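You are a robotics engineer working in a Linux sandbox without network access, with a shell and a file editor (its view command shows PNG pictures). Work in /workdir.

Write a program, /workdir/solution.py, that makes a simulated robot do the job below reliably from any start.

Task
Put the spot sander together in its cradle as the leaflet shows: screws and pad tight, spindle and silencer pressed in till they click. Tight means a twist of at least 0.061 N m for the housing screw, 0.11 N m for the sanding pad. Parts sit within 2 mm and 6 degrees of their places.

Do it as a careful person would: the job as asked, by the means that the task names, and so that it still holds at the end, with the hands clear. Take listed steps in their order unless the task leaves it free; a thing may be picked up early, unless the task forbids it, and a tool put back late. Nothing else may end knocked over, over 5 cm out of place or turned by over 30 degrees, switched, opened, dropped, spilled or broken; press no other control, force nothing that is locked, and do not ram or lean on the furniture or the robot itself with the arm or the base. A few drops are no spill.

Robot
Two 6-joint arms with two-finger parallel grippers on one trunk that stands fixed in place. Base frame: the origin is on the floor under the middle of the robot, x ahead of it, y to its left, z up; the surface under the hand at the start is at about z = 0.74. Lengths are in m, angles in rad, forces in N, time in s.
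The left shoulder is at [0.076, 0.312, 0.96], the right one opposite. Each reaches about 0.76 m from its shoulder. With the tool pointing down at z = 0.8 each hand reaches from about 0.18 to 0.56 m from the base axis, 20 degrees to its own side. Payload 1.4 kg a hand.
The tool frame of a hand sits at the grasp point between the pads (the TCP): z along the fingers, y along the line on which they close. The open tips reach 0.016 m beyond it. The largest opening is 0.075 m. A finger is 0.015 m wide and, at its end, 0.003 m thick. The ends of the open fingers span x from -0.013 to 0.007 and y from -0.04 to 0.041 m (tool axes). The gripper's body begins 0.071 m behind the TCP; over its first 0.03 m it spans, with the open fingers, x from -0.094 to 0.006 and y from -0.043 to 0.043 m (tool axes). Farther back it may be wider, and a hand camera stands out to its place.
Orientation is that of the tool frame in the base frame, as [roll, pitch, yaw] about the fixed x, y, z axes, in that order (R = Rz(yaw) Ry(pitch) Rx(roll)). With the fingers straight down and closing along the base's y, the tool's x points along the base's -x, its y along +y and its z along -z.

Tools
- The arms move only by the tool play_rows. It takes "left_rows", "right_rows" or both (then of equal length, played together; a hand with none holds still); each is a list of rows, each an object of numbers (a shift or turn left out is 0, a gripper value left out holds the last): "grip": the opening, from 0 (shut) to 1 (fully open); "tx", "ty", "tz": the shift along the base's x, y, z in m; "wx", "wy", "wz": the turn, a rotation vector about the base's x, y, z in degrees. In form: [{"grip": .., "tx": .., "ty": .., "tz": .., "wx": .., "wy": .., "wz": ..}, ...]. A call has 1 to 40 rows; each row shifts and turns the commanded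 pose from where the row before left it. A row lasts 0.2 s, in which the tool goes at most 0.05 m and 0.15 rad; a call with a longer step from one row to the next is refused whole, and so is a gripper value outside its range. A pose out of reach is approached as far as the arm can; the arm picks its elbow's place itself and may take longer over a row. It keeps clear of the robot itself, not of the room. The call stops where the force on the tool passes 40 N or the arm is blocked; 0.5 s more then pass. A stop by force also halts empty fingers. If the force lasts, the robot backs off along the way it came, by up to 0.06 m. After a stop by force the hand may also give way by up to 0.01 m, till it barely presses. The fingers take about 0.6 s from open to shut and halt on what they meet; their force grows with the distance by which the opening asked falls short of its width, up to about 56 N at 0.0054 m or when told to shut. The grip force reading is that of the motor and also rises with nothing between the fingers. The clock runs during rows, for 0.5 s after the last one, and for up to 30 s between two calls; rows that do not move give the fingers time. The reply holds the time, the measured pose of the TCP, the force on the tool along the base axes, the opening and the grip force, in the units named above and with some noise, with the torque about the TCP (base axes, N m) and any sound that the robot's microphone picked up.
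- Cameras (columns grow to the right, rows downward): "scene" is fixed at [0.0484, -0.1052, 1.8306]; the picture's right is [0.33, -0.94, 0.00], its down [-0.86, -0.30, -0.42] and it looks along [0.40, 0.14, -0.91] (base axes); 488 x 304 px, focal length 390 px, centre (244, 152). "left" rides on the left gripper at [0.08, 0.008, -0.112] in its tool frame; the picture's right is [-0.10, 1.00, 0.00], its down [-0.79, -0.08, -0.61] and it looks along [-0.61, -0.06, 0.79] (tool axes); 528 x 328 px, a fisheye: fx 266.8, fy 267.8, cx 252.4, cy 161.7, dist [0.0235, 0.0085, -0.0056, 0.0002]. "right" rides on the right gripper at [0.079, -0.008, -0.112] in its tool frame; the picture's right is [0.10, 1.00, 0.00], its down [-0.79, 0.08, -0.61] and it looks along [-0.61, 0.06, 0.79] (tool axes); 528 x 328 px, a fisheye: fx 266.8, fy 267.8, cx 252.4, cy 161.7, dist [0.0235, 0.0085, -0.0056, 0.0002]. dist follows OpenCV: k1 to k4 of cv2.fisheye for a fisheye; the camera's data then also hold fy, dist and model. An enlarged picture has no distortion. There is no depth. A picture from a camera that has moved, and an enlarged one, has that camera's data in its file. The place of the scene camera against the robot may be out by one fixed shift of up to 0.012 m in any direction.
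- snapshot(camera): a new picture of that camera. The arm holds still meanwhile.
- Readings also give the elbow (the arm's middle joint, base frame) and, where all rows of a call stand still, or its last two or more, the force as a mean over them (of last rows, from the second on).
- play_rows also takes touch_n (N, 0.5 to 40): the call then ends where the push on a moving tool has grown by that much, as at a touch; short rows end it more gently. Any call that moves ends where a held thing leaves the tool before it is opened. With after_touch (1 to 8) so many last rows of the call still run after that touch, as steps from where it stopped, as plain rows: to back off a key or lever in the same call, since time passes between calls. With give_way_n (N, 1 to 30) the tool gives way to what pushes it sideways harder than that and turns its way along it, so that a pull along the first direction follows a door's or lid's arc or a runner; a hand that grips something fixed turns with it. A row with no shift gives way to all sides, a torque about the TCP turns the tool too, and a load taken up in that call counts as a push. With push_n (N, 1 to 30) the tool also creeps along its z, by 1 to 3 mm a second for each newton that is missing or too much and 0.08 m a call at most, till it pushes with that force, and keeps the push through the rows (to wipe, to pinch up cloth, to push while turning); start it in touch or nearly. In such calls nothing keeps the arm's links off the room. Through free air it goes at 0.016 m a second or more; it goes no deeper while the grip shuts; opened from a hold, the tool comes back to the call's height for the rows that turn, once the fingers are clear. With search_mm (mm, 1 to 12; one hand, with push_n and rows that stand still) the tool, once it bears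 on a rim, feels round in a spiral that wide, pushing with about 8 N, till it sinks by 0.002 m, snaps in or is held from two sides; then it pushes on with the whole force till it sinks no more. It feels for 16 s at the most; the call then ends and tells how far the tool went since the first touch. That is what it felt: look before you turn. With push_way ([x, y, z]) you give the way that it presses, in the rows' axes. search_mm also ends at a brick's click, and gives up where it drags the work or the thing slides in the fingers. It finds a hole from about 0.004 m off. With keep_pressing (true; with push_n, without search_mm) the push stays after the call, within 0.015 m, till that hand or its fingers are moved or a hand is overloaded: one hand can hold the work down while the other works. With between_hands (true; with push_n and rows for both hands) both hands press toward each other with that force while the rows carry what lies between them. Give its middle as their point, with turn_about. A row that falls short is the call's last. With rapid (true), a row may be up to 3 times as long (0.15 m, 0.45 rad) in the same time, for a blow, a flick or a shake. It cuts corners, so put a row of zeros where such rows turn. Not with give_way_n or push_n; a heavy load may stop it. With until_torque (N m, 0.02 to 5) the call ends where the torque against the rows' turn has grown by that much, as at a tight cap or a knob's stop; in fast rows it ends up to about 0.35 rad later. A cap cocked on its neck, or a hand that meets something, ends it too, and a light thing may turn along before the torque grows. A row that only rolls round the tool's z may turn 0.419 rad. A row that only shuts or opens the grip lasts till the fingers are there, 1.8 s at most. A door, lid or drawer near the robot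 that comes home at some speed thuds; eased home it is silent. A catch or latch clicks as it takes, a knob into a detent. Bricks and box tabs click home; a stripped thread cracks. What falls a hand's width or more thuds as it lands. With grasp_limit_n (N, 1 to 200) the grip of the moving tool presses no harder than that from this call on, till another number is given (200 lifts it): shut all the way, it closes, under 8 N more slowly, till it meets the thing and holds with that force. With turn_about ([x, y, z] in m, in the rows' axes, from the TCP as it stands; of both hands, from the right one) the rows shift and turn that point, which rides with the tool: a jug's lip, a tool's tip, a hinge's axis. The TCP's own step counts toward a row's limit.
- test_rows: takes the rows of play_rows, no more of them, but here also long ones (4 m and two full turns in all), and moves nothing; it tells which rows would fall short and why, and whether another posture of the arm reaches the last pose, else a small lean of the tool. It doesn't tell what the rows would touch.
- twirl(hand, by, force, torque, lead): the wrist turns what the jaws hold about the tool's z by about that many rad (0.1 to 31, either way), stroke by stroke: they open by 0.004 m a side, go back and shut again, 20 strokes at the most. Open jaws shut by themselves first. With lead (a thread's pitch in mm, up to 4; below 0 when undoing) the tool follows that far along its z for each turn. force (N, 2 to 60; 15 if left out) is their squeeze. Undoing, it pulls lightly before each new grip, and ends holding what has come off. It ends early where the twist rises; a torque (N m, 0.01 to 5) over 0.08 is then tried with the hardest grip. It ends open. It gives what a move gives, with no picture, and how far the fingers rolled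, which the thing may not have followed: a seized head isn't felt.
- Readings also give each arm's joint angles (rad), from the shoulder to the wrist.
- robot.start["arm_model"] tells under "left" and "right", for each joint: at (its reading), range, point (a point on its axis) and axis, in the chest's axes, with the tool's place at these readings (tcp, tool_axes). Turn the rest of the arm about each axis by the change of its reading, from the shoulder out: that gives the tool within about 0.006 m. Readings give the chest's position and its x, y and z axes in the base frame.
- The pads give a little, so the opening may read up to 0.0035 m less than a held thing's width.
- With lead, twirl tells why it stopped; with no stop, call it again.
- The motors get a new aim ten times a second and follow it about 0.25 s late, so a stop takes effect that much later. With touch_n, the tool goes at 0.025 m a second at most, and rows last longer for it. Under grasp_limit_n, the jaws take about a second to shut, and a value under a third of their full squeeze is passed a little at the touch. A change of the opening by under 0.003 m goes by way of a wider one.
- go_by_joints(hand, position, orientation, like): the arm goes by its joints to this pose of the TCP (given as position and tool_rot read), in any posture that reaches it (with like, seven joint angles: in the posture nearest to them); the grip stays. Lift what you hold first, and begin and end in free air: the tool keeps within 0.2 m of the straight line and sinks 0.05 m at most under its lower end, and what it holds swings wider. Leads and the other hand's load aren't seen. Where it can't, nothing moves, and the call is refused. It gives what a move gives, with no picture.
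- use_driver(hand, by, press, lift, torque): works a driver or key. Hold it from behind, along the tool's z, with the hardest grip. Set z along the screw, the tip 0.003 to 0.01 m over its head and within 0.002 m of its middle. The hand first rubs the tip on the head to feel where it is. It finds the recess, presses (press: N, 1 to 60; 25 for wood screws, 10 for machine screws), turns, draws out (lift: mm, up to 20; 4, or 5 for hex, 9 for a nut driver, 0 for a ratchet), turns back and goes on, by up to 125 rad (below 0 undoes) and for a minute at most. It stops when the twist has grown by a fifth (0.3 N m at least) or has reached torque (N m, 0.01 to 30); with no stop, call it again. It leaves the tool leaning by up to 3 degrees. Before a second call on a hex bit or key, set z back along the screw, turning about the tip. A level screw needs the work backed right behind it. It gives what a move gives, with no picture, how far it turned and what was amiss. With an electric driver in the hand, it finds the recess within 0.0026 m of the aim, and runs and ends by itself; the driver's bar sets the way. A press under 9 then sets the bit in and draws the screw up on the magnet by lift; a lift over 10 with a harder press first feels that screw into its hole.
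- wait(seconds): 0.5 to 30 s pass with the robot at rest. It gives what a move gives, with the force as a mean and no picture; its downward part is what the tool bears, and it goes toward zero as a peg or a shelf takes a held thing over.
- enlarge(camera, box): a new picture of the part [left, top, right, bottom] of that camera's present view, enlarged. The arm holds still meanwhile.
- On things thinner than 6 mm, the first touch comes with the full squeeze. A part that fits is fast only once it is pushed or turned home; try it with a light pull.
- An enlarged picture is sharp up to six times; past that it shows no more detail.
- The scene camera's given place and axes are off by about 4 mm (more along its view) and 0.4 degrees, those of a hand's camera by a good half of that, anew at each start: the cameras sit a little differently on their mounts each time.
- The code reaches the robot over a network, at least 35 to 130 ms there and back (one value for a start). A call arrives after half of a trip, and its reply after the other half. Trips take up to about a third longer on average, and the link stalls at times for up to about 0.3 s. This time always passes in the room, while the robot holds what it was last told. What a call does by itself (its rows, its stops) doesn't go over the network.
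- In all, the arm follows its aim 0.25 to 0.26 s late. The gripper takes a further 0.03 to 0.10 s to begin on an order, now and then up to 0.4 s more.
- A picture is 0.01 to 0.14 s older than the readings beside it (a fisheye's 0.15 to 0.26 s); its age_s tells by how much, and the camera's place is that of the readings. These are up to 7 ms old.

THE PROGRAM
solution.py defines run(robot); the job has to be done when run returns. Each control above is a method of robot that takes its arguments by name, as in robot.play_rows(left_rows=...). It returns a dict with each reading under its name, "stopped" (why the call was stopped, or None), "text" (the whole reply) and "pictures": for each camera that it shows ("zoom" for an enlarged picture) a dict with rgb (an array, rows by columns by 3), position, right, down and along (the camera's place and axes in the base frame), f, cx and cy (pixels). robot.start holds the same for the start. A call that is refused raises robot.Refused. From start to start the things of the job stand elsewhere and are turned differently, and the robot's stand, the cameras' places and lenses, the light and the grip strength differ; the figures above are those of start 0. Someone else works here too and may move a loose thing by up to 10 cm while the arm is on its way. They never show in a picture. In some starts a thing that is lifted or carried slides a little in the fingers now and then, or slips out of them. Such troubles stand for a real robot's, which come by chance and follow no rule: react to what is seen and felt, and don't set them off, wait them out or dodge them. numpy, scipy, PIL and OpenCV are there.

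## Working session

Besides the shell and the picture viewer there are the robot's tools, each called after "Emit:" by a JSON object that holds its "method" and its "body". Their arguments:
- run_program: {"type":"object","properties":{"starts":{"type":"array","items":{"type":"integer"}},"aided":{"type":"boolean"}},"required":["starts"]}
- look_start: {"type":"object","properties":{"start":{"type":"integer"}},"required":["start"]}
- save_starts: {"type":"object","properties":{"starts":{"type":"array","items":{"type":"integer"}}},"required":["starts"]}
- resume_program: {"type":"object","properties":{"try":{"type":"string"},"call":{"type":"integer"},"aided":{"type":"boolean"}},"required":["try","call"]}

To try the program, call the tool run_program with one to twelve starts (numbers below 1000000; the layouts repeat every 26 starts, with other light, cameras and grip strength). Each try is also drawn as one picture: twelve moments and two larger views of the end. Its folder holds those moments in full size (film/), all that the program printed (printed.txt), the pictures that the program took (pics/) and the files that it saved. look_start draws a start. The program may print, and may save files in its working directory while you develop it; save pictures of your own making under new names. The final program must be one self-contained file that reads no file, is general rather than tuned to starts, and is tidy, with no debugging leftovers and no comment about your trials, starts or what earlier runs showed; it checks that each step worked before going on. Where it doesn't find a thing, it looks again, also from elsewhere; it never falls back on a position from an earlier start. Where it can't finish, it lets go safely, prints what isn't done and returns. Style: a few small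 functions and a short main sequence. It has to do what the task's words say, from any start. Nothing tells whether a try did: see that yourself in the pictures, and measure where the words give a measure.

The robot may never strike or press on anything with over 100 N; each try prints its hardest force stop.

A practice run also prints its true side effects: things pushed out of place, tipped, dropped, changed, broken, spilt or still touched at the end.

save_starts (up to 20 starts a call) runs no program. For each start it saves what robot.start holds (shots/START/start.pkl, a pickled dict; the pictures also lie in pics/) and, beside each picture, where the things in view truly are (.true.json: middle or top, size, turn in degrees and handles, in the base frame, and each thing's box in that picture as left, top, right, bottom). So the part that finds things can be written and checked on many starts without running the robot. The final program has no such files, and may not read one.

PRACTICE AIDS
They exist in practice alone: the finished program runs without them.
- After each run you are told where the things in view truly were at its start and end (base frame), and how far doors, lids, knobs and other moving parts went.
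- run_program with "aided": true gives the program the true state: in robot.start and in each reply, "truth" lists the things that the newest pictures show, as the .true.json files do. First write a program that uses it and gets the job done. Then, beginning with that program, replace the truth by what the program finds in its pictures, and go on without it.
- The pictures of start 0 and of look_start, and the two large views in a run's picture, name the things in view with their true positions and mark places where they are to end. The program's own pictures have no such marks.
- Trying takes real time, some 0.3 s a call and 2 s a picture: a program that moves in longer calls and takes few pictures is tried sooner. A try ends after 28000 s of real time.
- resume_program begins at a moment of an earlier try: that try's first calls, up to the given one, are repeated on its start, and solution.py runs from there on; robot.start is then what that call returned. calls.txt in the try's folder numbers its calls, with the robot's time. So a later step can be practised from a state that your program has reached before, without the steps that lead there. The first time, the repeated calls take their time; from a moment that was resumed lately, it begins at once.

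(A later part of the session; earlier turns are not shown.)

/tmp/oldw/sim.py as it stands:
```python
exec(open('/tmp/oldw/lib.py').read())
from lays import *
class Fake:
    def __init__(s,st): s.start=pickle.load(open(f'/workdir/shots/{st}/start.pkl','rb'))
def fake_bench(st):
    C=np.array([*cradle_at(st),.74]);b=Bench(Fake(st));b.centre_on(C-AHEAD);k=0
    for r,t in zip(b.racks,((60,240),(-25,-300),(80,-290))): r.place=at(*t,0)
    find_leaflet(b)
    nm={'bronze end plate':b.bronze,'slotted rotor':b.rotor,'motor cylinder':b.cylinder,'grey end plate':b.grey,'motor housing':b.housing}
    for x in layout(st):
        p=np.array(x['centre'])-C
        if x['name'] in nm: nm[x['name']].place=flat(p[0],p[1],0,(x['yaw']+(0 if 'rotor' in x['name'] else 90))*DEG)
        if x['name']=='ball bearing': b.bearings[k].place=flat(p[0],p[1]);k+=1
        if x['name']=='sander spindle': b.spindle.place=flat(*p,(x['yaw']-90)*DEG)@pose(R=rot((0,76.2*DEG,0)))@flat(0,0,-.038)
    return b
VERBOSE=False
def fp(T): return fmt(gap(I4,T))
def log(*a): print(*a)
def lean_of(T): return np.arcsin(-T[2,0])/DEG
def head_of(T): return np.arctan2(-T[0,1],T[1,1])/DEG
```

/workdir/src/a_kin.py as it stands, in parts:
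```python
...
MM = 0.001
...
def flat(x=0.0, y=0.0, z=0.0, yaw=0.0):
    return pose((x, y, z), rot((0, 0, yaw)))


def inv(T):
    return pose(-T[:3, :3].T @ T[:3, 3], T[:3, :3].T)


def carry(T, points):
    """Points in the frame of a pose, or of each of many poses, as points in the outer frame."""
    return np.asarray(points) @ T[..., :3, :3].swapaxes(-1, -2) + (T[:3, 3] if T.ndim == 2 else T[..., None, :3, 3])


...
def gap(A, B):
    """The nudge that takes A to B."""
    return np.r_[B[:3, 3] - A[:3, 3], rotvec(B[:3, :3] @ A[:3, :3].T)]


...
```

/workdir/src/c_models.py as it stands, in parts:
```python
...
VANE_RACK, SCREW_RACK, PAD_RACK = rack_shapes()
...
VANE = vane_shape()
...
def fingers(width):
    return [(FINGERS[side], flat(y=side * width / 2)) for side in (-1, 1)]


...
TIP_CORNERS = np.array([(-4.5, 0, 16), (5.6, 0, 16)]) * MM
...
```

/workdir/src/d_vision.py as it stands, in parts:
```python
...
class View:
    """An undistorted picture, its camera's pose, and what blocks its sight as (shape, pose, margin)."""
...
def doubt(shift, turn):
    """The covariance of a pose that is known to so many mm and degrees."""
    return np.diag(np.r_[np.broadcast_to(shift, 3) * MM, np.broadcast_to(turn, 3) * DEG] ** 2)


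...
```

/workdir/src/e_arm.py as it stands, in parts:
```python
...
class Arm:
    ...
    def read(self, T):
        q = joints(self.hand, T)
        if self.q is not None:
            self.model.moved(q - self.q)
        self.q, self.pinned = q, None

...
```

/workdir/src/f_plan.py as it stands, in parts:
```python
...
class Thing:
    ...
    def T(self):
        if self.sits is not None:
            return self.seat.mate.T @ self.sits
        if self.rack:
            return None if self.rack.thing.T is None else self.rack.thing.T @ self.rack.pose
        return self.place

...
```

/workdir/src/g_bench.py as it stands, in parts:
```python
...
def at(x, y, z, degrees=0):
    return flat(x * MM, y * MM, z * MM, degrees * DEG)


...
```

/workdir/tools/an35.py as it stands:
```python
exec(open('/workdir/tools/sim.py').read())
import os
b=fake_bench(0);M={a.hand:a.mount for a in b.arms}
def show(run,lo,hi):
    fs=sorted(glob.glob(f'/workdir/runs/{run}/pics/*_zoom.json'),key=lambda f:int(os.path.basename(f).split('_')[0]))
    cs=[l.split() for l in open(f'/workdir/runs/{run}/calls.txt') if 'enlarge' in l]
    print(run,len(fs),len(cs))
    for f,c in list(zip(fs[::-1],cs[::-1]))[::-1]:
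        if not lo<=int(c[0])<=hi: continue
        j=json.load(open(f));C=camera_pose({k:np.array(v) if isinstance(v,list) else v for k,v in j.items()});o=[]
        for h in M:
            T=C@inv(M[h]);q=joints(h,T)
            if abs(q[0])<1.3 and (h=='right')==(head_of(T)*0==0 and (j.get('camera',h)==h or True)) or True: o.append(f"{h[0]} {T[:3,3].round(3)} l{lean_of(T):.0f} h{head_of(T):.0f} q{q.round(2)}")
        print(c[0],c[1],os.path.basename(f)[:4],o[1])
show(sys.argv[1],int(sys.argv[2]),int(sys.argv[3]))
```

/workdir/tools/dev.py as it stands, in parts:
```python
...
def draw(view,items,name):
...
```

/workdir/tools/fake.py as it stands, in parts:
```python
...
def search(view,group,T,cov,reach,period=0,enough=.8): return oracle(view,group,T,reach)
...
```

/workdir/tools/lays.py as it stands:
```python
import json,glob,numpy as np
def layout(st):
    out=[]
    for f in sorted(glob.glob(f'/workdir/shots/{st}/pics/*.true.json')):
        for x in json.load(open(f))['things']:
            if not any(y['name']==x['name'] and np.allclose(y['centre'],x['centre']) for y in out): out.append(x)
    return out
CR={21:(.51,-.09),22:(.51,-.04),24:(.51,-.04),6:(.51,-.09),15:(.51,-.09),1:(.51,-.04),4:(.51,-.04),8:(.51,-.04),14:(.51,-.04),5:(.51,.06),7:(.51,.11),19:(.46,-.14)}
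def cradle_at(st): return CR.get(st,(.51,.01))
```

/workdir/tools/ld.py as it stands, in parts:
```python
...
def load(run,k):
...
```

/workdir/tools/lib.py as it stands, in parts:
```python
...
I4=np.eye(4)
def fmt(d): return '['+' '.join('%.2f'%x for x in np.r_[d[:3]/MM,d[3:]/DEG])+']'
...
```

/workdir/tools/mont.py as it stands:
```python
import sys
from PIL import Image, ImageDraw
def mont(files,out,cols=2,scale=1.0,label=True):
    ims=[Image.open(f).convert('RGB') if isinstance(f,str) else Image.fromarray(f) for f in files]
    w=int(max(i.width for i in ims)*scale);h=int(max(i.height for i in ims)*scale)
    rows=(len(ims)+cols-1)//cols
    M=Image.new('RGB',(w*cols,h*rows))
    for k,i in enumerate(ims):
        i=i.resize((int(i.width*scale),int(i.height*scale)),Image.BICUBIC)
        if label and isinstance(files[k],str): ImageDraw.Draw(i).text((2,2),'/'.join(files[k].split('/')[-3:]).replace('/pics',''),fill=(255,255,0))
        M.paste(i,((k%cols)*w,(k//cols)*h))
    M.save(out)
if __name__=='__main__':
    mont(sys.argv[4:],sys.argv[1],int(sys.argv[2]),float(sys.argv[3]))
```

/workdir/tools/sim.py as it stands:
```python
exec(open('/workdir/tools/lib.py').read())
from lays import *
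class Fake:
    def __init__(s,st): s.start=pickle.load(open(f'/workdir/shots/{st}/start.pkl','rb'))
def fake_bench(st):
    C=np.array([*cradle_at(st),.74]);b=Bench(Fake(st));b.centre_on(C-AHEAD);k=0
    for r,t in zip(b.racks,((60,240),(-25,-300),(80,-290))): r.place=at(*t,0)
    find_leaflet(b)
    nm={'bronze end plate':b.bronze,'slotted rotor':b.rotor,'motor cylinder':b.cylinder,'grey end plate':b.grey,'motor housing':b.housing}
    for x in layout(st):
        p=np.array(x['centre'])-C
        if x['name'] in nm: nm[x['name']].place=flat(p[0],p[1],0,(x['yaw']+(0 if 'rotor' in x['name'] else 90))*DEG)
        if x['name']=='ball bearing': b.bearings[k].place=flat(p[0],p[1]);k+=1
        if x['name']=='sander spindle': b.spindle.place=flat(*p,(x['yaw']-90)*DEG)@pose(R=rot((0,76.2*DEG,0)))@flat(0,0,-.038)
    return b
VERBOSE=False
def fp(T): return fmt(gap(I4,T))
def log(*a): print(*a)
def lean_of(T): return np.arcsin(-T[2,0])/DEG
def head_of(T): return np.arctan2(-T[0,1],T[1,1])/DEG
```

```bash
cd /workdir && python3 tools/mont.py /tmp/m1.png 3 0.8 runs/030_start120/pics/{716,730,745,754,837,846}_zoom.png >/dev/null; sed -n '655,700p' runs/030_start120/calls.txt | awk '{printf "%s %s %s(%.1f) | ",$1,$2,substr($4,1,1),$2-p; p=$2}'; echo; for s in 104 114 115 117 122; do echo $s; python3 tools/an35.py 030_start$s 500 1000 | awk '/h(2[6-9]|3[0-4]) q/ && /l(29|3[0-5]) /{printf "%s:%s ",$1,$7} END{print ""}'; done
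```

```text
655 1133.2 p(1133.2) | 656 1134.4 p(1.2) | 657 1137.8 p(3.4) | 658 1139.9 p(2.1) | 659 1141.1 p(1.2) | 660 1141.1 e(0.0) | 661 1143.3 p(2.2) | 662 1144.9 p(1.6) | 663 1145.8 p(0.9) | 664 1149.4 p(3.6) | 665 1150.8 p(1.4) | 666 1153.3 p(2.5) | 667 1155.3 p(2.0) | 668 1156.5 p(1.2) | 669 1157.8 p(1.3) | 670 1161.1 p(3.3) | 671 1162.7 p(1.6) | 672 1164.7 p(2.0) | 673 1166.0 p(1.3) | 674 1166.1 e(0.1) | 675 1170.5 p(4.4) | 676 1172.5 p(2.0) | 677 1173.7 p(1.2) | 678 1173.7 e(0.0) | 679 1175.9 p(2.2) | 680 1178.0 p(2.1) | 681 1180.2 p(2.2) | 682 1181.8 p(1.6) | 683 1183.0 p(1.2) | 684 1184.3 p(1.3) | 685 1187.6 p(3.3) | 686 1189.8 p(2.2) | 687 1191.0 p(1.2) | 688 1191.0 e(0.0) | 689 1193.2 p(2.2) | 690 1194.7 p(1.5) | 691 1195.7 p(1.0) | 692 1199.2 p(3.5) | 693 1200.6 p(1.4) | 694 1203.2 p(2.6) | 695 1205.2 p(2.0) | 696 1206.9 p(1.7) | 697 1207.0 e(0.1) | 698 1209.1 p(2.1) | 699 1210.7 p(1.6) | 700 1211.7 p(1.0) | 
104

114

115
655:-0. 664:-0.01 673:-0.01 682:-0. 691:-0.01 700:-0.01 709:-0. 718:-0. 
117
547:-0.01 549:-0.01 551:-0.01 553:-0.01 555:-0.01 557:-0.01 561:-0.01 731:-0.01 740:-0.01 749:-0.01 758:-0.01 767:-0.01 776:-0.01 785:-0.01 794:-0.01 801:-0.01 
122
```

```bash
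cd /workdir && python3 tools/mont.py /tmp/m1.png 3 0.8 runs/030_start120/pics/{837,846}_zoom.png runs/030_start121/pics/{943,953,964,975}_zoom.png >/dev/null; grep -n "^LOW\|^HIGH" src/a_kin.py; grep -n "^HOUSING\|def housing" -A10 src/c_models.py | head -24
```

```text
94:LOW = np.array([-2.5, -1.535, 0.52, -1.535, -1.535, -2.059])
95:HIGH = np.array([2.5, 2.059, 3.054, 1.535, 1.535, 2.059])
58:def housing_shape():
59-    s = Shape(2).disc(38, 0, 44).disc(18, 44, 55.6).bore(6.63, 0, 55.6, dark=1).bore(28.3, -1, 40, rims=())
60-    for at in SCREW_HOLES:
61-        s.bore(2.44, 0, 44, at, dark=1)
62-    for side in (-1, 1):
63-        s.line((1.6 * side, -19, 44.1), (1.6 * side, -37.5, 44.1), (side, 0, 0))
64-    return s
65-
66-
67-def rack_shapes():
68-    vanes = Shape(2).box((24, 170), 0, 13.85, edges='ts')
```

View /tmp/m1.png

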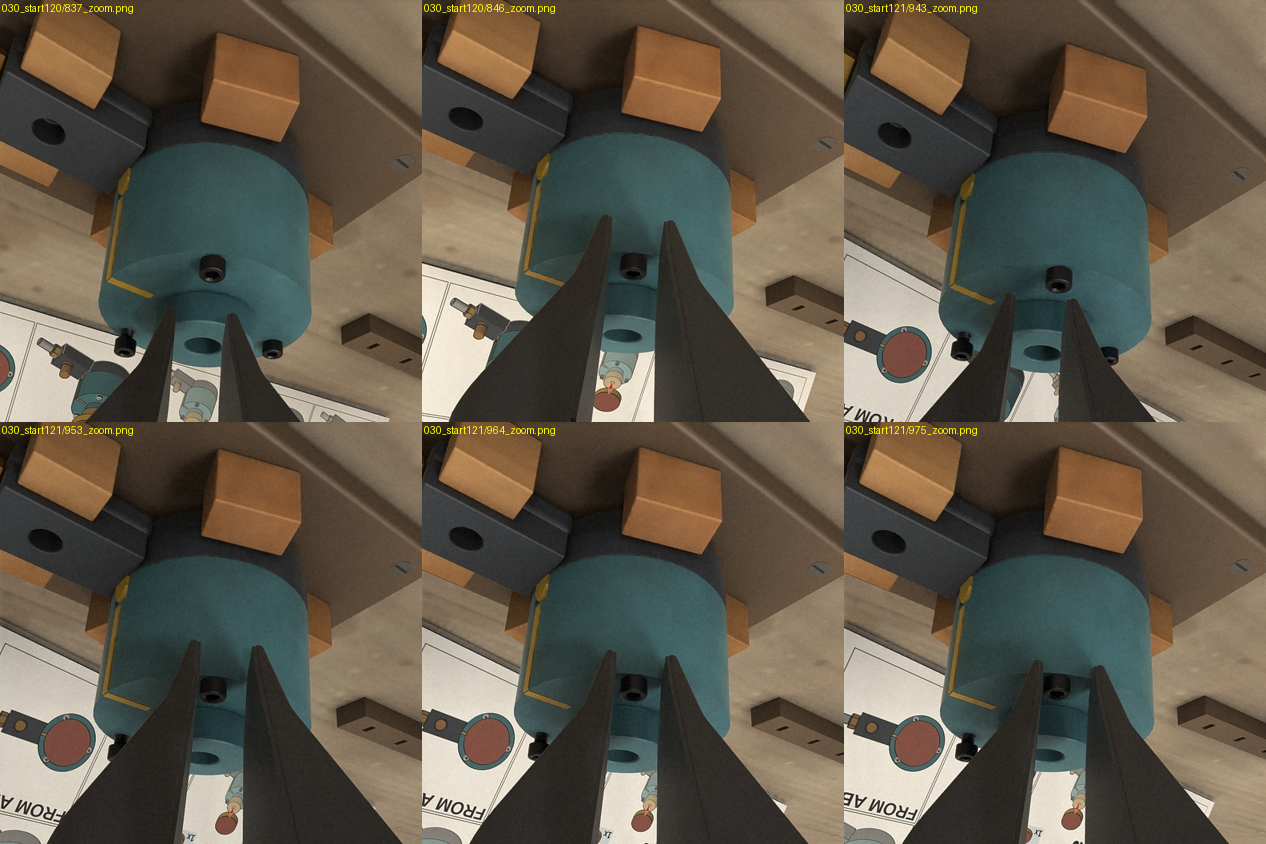

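```bash
cd /workdir && sed -i 's/print(c\[0\],c\[1\],os.path.basename(f)\[:4\],o\[1\])/print(c[0],c[1],os.path.basename(f)[:4],o[int(sys.argv[4]) if len(sys.argv)>4 else 1])/' tools/an35.py; for s in 104 114 115 120 121; do echo $s; python3 tools/an35.py 030_start$s 500 860 0 | tr -d '[]' | awk '$7>0.83&&$7<0.88&&$6>0.02&&$6<0.06&&$5>0.48&&$5<0.53{printf "%s:z%s,%s,%s ",$1,$7,$8,$9} END{print ""}' | tail -c 520; done; ls runs/030_start108/pics | grep png | sort -n | sed -n '95,135p' | tr '\n' ' '; awk '{printf "%s%s ",$1,substr($4,1,1)}' runs/030_start108/calls.txt | tail -c 1200; python3 tools/mont.py /tmp/m2.png 3 0.62 runs/030_start113/film/{07,08,09,10,11}*.png runs/030_start108/film/11*.png >/dev/null; ls runs/030_start113/film
```

```text
104
501:z0.85,l29,h-9 510:z0.86,l29,h-9 519:z0.85,l29,h-9 528:z0.85,l29,h-9 537:z0.85,l29,h-9 546:z0.85,l29,h-9 555:z0.85,l28,h-9 564:z0.85,l29,h-9 571:z0.86,l30,h-9 
114
502:z0.85,l26,h-12 511:z0.85,l26,h-12 520:z0.85,l27,h-12 529:z0.85,l27,h-12 536:z0.86,l27,h-13 
115
500:z0.85,l29,h6 508:z0.86,l31,h-55 517:z0.86,l31,h-56 526:z0.85,l30,h-56 535:z0.86,l31,h-56 544:z0.86,l31,h-56 553:z0.85,l30,h-56 562:z0.86,l31,h-56 571:z0.86,l30,h-57 580:z0.85,l30,h-57 589:z0.86,l30,h-56 598:z0.86,l31,h-56 607:z0.86,l31,h-56 614:z0.86,l31,h-58 
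120
525:z0.86,l30,h4 534:z0.86,l30,h3 542:z0.86,l32,h-57 551:z0.87,l33,h-58 560:z0.84,l30,h-58 571:z0.84,l31,h-58 582:z0.87,l33,h-58 591:z0.84,l30,h-57 602:z0.84,l29,h-58 613:z0.86,l31,h-58 620:z0.86,l32,h-66 
121
549:z0.87,l33,h5 577:z0.86,l33,h3 585:z0.86,l33,h-61 594:z0.86,l33,h-61 605:z0.86,l33,h-61 614:z0.86,l33,h-61 623:z0.87,l33,h-61 632:z0.87,l33,h-61 642:z0.87,l33,h-61 651:z0.85,l32,h-61 662:z0.87,l33,h-61 671:z0.86,l33,h-61 680:z0.87,l34,h-61 689:z0.87,l33,h-60 698:z0.87,l33,h-60 707:z0.87,l34,h-61 716:z0.86,l33,h-61 725:z0.87,l33,h-61 735:z0.87,l33,h-61 742:z0.87,l33,h-66 
241_zoom.png 245_zoom.png 249_zoom.png 253_zoom.png 261_zoom.png 263_zoom.png 267_zoom.png 269_zoom.png 271_zoom.png 273_zoom.png 276_zoom.png 278_zoom.png 280_zoom.png 282_zoom.png 284_zoom.png 286_zoom.png 288_zoom.png 290_zoom.png 299_zoom.png 306_zoom.png 309_zoom.png 312_zoom.png 316_zoom.png 321_zoom.png 328_zoom.png 330_zoom.png 334_zoom.png 339_zoom.png 343_zoom.png 350_zoom.png 352_zoom.png 358_zoom.png 362_zoom.png 366_zoom.png 373_zoom.png 375_zoom.png 381_zoom.png 385_zoom.png 389_zoom.png 396_zoom.png 398_zoom.png 203e 204p 205p 206p 207p 208e 209p 210e 211p 212p 213e 214p 215p 216p 217e 218p 219p 220p 221e 222p 223p 224p 225p 226p 227p 228e 229p 230e 231p 232p 233p 234e 235p 236e 237p 238e 239p 240e 241p 242e 243p 244e 245p 246e 247p 248e 249p 250e 251p 252e 253p 254e 255p 256e 257p 258p 259p 260p 261p 262p 263p 264e 265p 266p 267p 268p 269p 270e 271p 272p 273e 274p 275p 276e 277p 278p 279p 280e 281p 282p 283p 284e 285p 286p 287p 288p 289p 290p 291e 292p 293e 294p 295p 296p 297e 298p 299p 300p 301e 302p 303p 304p 305e 306p 307p 308p 309p 310p 311p 312e 313p 314e 315p 316p 317p 318p 319e 320p 321p 322p 323e 324p 325p 326p 327e 328p 329p 330p 331p 332p 333p 334e 335p 336e 337p 338p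 339p 340p 341e 342p 343p 344p 345e 346p 347p 348p 349e 350p 351p 352p 353p 354p 355p 356e 357p 358e 359p 360p 361p 362e 363p 364p 365p 366p 367e 368p 369p 370p 371e 372p 373p 374p 375p 376p 377p 378e 379p 380e 381p 382p 383p 384e 385p 386p 387p 388e 389p 390p 391p 392e 393p 394p 395p 396p 397p 398p 399e 400p 401e 402p 403p 404p 405p 406e 407p 408p 409p 410p 411p 412e 413p 414p 415p 416e 417p 418p 419p 420p 421p 422p 423e 424p 425e 426p 427p 428p 429p 430e 431p 432p 433p 434e 435p 436p 437p 438e 439p 440p 441p 442p 00_0s.png
01_70s.png
02_124s.png
03_263s.png
04_407s.png
05_631s.png
06_875s.png
07_1081s.png
08_1330s.png
09_1841s.png
10_2284s.png
11_2683s.png
```

View /tmp/m2.png

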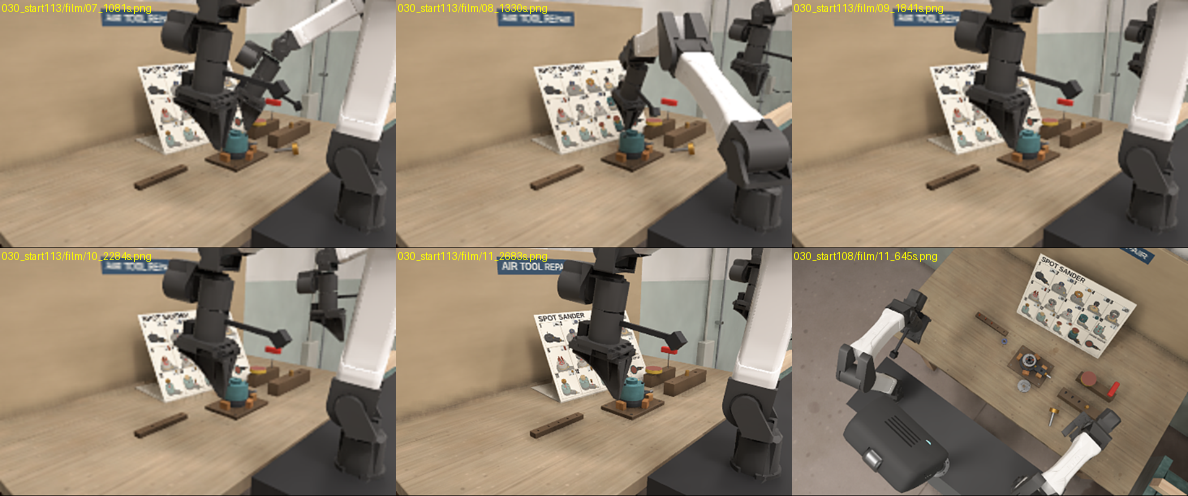

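```bash
cd /workdir && python3 tools/an35.py 030_start108 255 350 0 | cut -c1-60; python3 tools/mont.py /tmp/m1.png 5 0.5 runs/030_start108/pics/{290,299,306,309,312,316,321,328,330,334,339,343,350,352,358}_zoom.png >/dev/null; python3 tools/an35.py 030_start113 845 935 1 | cut -c1-60
```

```text
leaflet 0.39621922 [169.00 -50.00 0.00 0.00 0.00 -0.86]
030_start108 150 150
256 382.2 290_ l [ 0.51 -0.04  0.82] l23 h-16 q[-0.66  1.12 
264 399.7 299_ l [ 0.51 -0.05  0.87] l16 h45 q[-0.67  1.38  
270 411.3 306_ l [ 0.51 -0.05  0.86] l15 h45 q[-0.66  1.39  
273 418.1 309_ l [0.55 0.2  0.79] l32 h-1 q[-0.21  0.73  1.6
276 421.6 312_ l [0.55 0.2  0.77] l34 h-3 q[-0.21  0.77  1.7
280 426.0 316_ l [0.55 0.2  0.77] l34 h-3 q[-0.21  0.77  1.7
284 430.4 321_ l [0.55 0.2  0.77] l34 h-3 q[-0.21  0.78  1.7
291 440.5 328_ l [0.54 0.2  0.81] l10 h-11 q[-0.19  1.    0.
293 444.5 330_ l [0.55 0.2  0.79] l33 h-2 q[-0.21  0.73  1.6
297 450.6 334_ l [0.55 0.2  0.77] l35 h-4 q[-0.2   0.77  1.7
301 455.1 339_ l [0.55 0.2  0.77] l35 h-4 q[-0.21  0.78  1.7
305 459.6 343_ l [0.55 0.2  0.77] l35 h-3 q[-0.22  0.77  1.7
312 469.8 350_ l [0.54 0.2  0.81] l10 h-11 q[-0.2   1.    0.
314 472.0 352_ l [0.55 0.2  0.79] l32 h-1 q[-0.22  0.74  1.6
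319 480.1 358_ l [0.55 0.2  0.77] l34 h-3 q[-0.21  0.78  1.7
323 484.8 362_ l [0.55 0.2  0.77] l34 h-3 q[-0.21  0.77  1.7
327 489.3 366_ l [0.55 0.2  0.77] l34 h-3 q[-0.21  0.78  1.7
334 499.3 373_ l [0.54 0.2  0.81] l9 h-11 q[-0.2   1.01  0.9
336 501.4 375_ l [0.55 0.2  0.79] l32 h-1 q[-0.22  0.74  1.6
341 509.3 381_ l [0.55 0.2  0.77] l34 h-2 q[-0.22  0.78  1.7
345 513.8 385_ l [0.55 0.2  0.77] l34 h-2 q[-0.21  0.78  1.7
349 518.4 389_ l [0.55 0.2  0.77] l34 h-2 q[-0.21  0.78  1.7
leaflet 0.39621922 [169.00 -50.00 0.00 0.00 0.00 -0.86]
030_start113 446 446
848 1621.9 909_ r [ 0.39 -0.17  0.81] l8 h25 q[ 0.39  0.51  
852 1626.8 913_ r [ 0.39 -0.17  0.79] l8 h26 q[ 0.39  0.57  
860 1655.5 922_ r [0.3  0.1  0.81] l-32 h-114 q[ 0.95  0.52 
865 1663.2 927_ r [0.3  0.09 0.78] l-33 h-114 q[ 0.93  0.62 
872 1677.1 934_ r [0.32 0.12 0.94] l-1 h-43 q[0.92 1.14 0.21
873 1677.3 935_ r [0.32 0.12 0.94] l-1 h-43 q[0.92 1.14 0.21
874 1677.5 936_ r [0.32 0.12 0.94] l-1 h-43 q[0.92 1.14 0.21
875 1677.6 937_ r [0.32 0.12 0.94] l-1 h-43 q[0.92 1.14 0.21
878 1697.1 940_ r [ 0.32 -0.13  0.95] l-3 h34 q[ 0.58  0.38 
879 1697.3 941_ r [ 0.32 -0.13  0.95] l-3 h34 q[ 0.58  0.38 
880 1697.4 942_ r [ 0.32 -0.13  0.95] l-3 h34 q[ 0.58  0.38 
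881 1697.5 943_ r [ 0.32 -0.13  0.95] l-3 h34 q[ 0.58  0.38 
884 1716.2 946_ r [0.32 0.27 0.95] l-4 h-13 q[ 1.06  1.9  -1
885 1716.5 947_ r [0.32 0.27 0.95] l-4 h-13 q[ 1.06  1.9  -1
886 1716.6 948_ r [0.32 0.27 0.95] l-4 h-13 q[ 1.06  1.9  -1
887 1716.7 949_ r [0.32 0.27 0.95] l-4 h-13 q[ 1.06  1.9  -1
889 1733.7 952_ r [0.46 0.15 0.98] l16 h-29 q[ 0.85  1.6  -0
890 1734.0 953_ r [0.46 0.15 0.98] l16 h-29 q[ 0.85  1.6  -0
891 1734.1 954_ r [0.46 0.15 0.98] l16 h-29 q[ 0.85  1.6  -0
892 1734.2 955_ r [0.46 0.15 0.98] l16 h-29 q[ 0.85  1.6  -0
895 1758.1 958_ r [ 0.28 -0.23  0.82] l-8 h1 q[0.24 0.35 2.1
901 1768.0 964_ r [ 0.32 -0.28  0.95] l-8 h5 q[ 0.08  0.24  
902 1768.3 965_ r [ 0.32 -0.28  0.95] l-8 h5 q[ 0.08  0.24  
903 1768.4 966_ r [ 0.32 -0.28  0.95] l-8 h5 q[ 0.08  0.24  
904 1768.5 967_ r [ 0.32 -0.28  0.95] l-8 h5 q[ 0.08  0.24  
906 1786.2 969_ r [ 0.32 -0.13  0.94] l-4 h34 q[ 0.59  0.37 
907 1786.5 970_ r [ 0.32 -0.13  0.94] l-4 h34 q[ 0.59  0.37 
908 1786.6 971_ r [ 0.32 -0.13  0.94] l-4 h34 q[ 0.59  0.37 
909 1786.8 972_ r [ 0.32 -0.13  0.94] l-4 h34 q[ 0.59  0.37 
911 1804.2 974_ r [ 0.32 -0.44  0.95] l-7 h-27 q[-0.47  0.37
912 1804.4 975_ r [ 0.32 -0.44  0.95] l-7 h-27 q[-0.47  0.37
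913 1804.5 976_ r [ 0.32 -0.44  0.95] l-7 h-27 q[-0.47  0.37
914 1804.7 977_ r [ 0.32 -0.44  0.95] l-7 h-27 q[-0.47  0.37
917 1822.1 980_ r [0.32 0.12 0.95] l0 h-42 q[0.92 1.14 0.19 
918 1822.4 981_ r [0.32 0.12 0.95] l0 h-42 q[0.92 1.14 0.19 
919 1822.5 982_ r [0.32 0.12 0.95] l0 h-42 q[0.92 1.14 0.19 
920 1822.6 983_ r [0.32 0.12 0.95] l0 h-42 q[0.92 1.14 0.19 
923 1843.3 987_ r [ 0.26 -0.54  0.84] l12 h-1 q[-0.86  0.29 
929 1853.6 993_ r [ 0.3  -0.43  0.94] l-3 h-27 q[-0.48  0.25
930 1853.8 994_ r [ 0.3  -0.43  0.94] l-3 h-27 q[-0.48  0.25
931 1853.9 995_ r [ 0.3  -0.43  0.94] l-3 h-27 q[-0.48  0.25
932 1854.0 996_ r [ 0.3  -0.43  0.94] l-3 h-27 q[-0.48  0.25
934 1869.8 998_ r [ 0.32 -0.29  0.95] l-7 h5 q[ 0.07  0.24  
935 1870.1 999_ r [ 0.32 -0.29  0.95] l-7 h5 q[ 0.07  0.24  
```

View /tmp/m1.png

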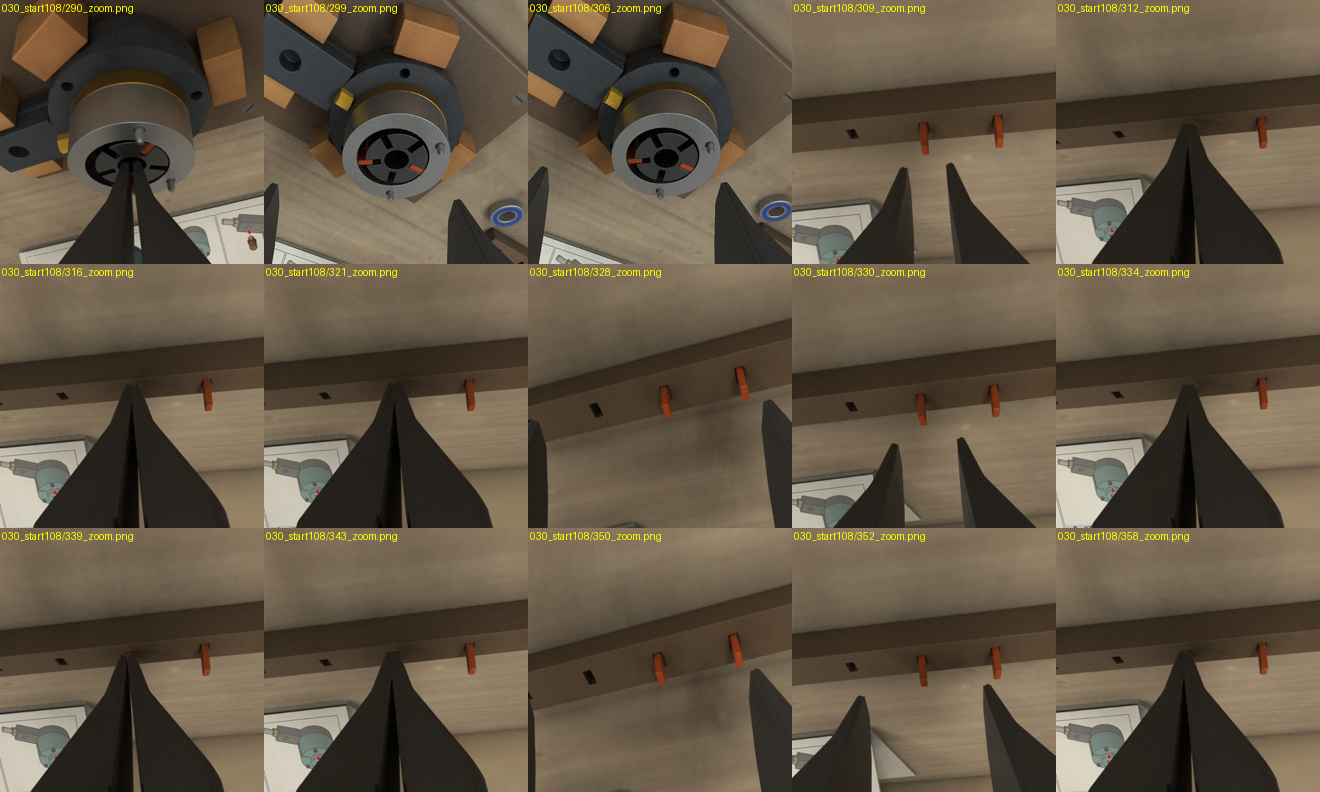

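```bash
cd /workdir && for s in 104 108 109 111 112 113 114 115 117 120 121 122; do echo -n "$s $(stat -c %y $(ls -tr runs/030_start$s/pics/*.png | sed -n '4p;$p') | cut -c12-16 | tr '\n' ' ')| "; done; echo; cat > tools/an36.py <<'E'
exec(open('/workdir/tools/sim.py').read())
import os
from PIL import Image
b=fake_bench(0);M={a.hand:a.mount for a in b.arms}
def view_of(f):
    j=json.load(open(f[:-3]+'json'));j={k:np.array(v) if isinstance(v,list) else v for k,v in j.items()};j['rgb']=np.array(Image.open(f).convert('RGB'));return View(j)
def files(run): return sorted(glob.glob(f'/workdir/runs/{run}/pics/*_zoom.png'),key=lambda f:int(os.path.basename(f).split('_')[0]))
for s in (104,108,109,111,112,113,114,115,117,120,121,122):
    o=[]
    for h,f in zip(('left','right'),files(f'030_start{s}')[1:3]):
        v=view_of(f);v.T,v.blockers=M[h],[];r=search(v,fingers(.075),I4,doubt(5,.2),.009);o.append(f'{h} {r.match:.2f} {fmt(gap(I4,r.T))[:18]}')
        if s==108 and h=='left': lens=inv(r.T)@M[h]
    print(s,*o)
ims=[]
for n,w in ((309,.015),(312,0),(316,0),(330,.015),(334,0),(339,.001),(352,.04),(358,0)):
    v=view_of(f'/workdir/runs/030_start108/pics/{n}_zoom.png');T=v.T@inv(lens);v.blockers=[(s,T@a,1.2*MM) for s,a in fingers(w)]
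    G=[(VANE_RACK,I4)]+[(VANE,at(0,y,7)) for y in (0,34,68)]
    r=search(v,G,flat(.57,.2,.74),doubt(10,4),.02,enough=.65);V=r.T@at(0,0,7);v.blockers=[]
    ff=search(v,fingers(w),T,doubt(3,.2),.004)
    print(n,'%.2f'%r.match,r.count,fp(r.T),'tips in vane',(carry(inv(V)@T,TIP_CORNERS)*1e3).round(1).tolist(),'fing %.2f'%ff.match,fmt(gap(I4,inv(T)@ff.T))[:18])
    ims.append(draw(v,[(G,r.T),(fingers(w),T)]))
cv2.imwrite('/tmp/m1.png',np.hstack(ims[:3])[...,::-1]);print(b.vanes[0].shape.low,b.vanes[0].shape.high,(carry(b.vanes[0].grasps[11,0],TIP_CORNERS)*1e3).round(1))
E
timeout 100 python3 tools/an36.py
```

```text
104 00:00 00:00 | 108 00:00 00:00 | 109 00:00 00:00 | 111 00:00 00:00 | 112 00:00 00:00 | 113 00:00 00:00 | 114 00:00 00:00 | 115 00:00 00:00 | 117 00:00 00:00 | 120 00:00 00:00 | 121 00:00 00:00 | 122 00:00 00:00 | 
leaflet 0.39621922 [169.00 -50.00 0.00 0.00 0.00 -0.86]
104 left 0.96 [-3.32 1.44 2.19 0 right 0.96 [-0.29 0.24 -1.41 
108 left 0.19 [0.33 -6.38 -2.50  right 0.30 [2.89 -6.72 3.38 -
109 left 0.96 [-0.85 -0.30 2.44  right 0.89 [-2.72 -2.03 -3.41
111 left 0.97 [0.90 0.24 0.58 0. right 0.97 [-3.09 2.26 2.97 -
112 left 0.95 [-5.40 0.53 5.14 - right 0.92 [-3.16 -0.84 3.83 
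113 left 0.89 [1.82 -2.00 2.25 - right 0.88 [-0.17 -0.12 1.08 
114 left 0.91 [-0.62 -0.68 1.68  right 0.93 [0.04 -0.42 -2.45 
115 left 0.99 [-4.05 0.50 4.13 - right 0.96 [1.55 1.42 -1.63 -
117 left 0.92 [-2.28 1.33 3.06 0 right 0.92 [-0.67 0.76 -2.52 
120 left 0.95 [1.77 -0.18 -1.64  right 0.92 [-3.57 -1.51 2.26 
121 left 0.98 [-2.97 -0.85 1.49  right 0.94 [-2.49 2.77 -1.72 
122 left 0.94 [-1.71 -0.49 2.77  right 0.93 [-3.03 2.94 0.90 0
309 0.88 296 [564.12 200.65 730.34 -0.32 2.76 -0.48] tips in vane [[-10.1, -4.4, 46.5], [-18.4, -4.3, 40.7]] fing 0.35 [-1.22 3.49 0.77 0
312 0.76 269 [564.19 199.96 730.60 0.65 2.87 1.46] tips in vane [[-5.1, -4.1, 21.6], [-13.2, -3.6, 15.6]] fing 0.69 [2.72 6.27 2.69 -0
316 0.73 259 [561.10 199.99 732.07 0.94 3.43 2.24] tips in vane [[-2.5, -3.7, 19.5], [-10.5, -3.2, 13.3]] fing 0.75 [3.34 6.35 2.19 0.
330 0.89 295 [564.84 200.68 730.79 -0.52 2.66 -0.30] tips in vane [[-6.1, -3.6, 46.6], [-14.3, -3.2, 40.7]] fing 0.48 [3.82 2.24 1.13 0.
334 0.76 264 [564.58 200.13 730.23 0.39 2.84 1.03] tips in vane [[-4.6, -3.9, 21.6], [-12.6, -3.4, 15.4]] fing 0.64 [1.93 6.18 3.41 -0
339 0.78 277 [565.00 200.32 730.20 0.24 2.81 0.63] tips in vane [[-3.6, -6.0, 22.7], [-11.6, -5.5, 16.5]] fing 0.31 [-0.25 4.35 0.34 -
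352 0.89 296 [564.92 200.42 730.42 -0.56 2.70 -0.45] tips in vane [[-7.9, -5.5, 41.3], [-16.2, -5.3, 35.5]] fing 0.46 [3.85 2.95 1.01 0.
358 0.76 289 [566.36 200.73 729.41 -0.48 2.56 -0.87] tips in vane [[-5.3, -6.8, 22.8], [-13.4, -6.6, 16.7]] fing 0.70 [2.54 6.25 2.86 -0
[-0. -0.  0.] [0.   0.   0.02] [[ 6.4  0.  17.4]
 [-1.8  0.  11.5]]
```

View /tmp/m1.png

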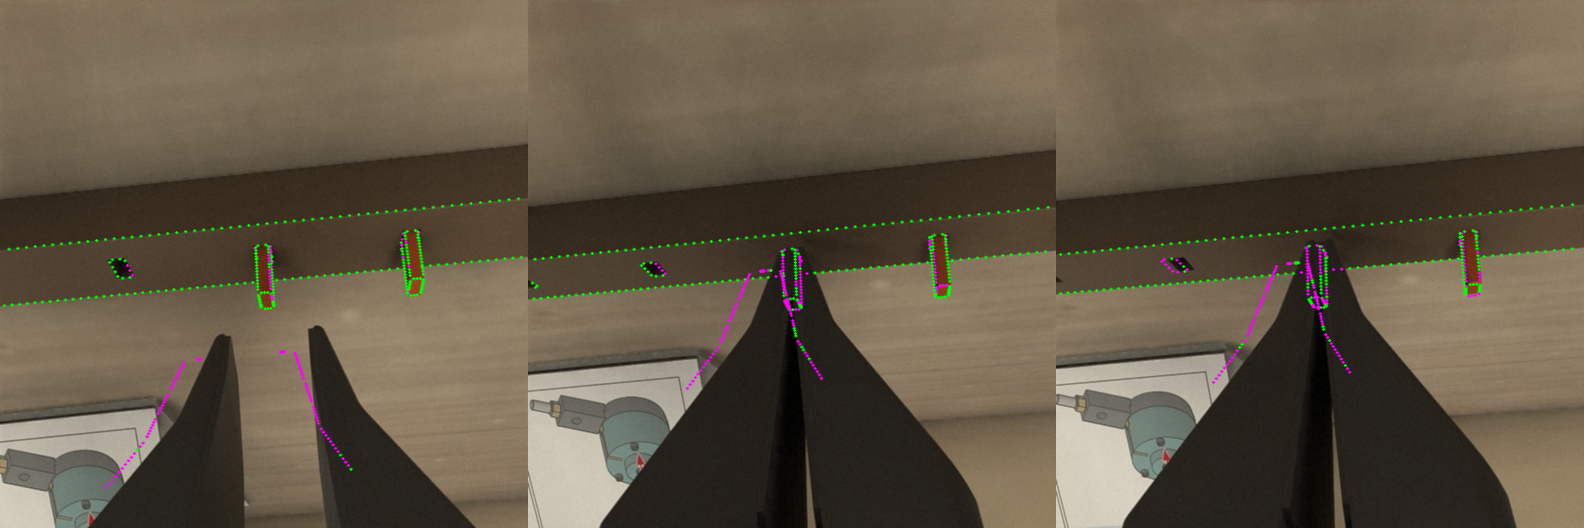

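```bash
cd /workdir && head -24 runs/030_start108/calls.txt | tr '\n' '|'; python3 tools/mont.py /tmp/m1.png 5 0.5 $(ls runs/030_start108/pics/*_zoom.png | awk -F/ '{print $NF+0,$0}' | sort -n | head -10 | cut -d' ' -f2) >/dev/null
```

```text
1 0.6 s enlarge|2 3.8 s play_rows|3 6.8 s play_rows|4 6.9 s enlarge|5 7.0 s enlarge|6 7.2 s enlarge|7 10.1 s play_rows|8 10.2 s enlarge|9 10.4 s enlarge|10 10.5 s enlarge|11 14.7 s play_rows|12 14.8 s enlarge|13 15.0 s enlarge|14 18.2 s play_rows|15 18.4 s enlarge|16 21.6 s play_rows|17 24.5 s play_rows|18 24.6 s enlarge|19 27.5 s play_rows|20 29.1 s play_rows|21 29.2 s enlarge|22 29.4 s enlarge|23 29.5 s enlarge|24 29.6 s enlarge|
```

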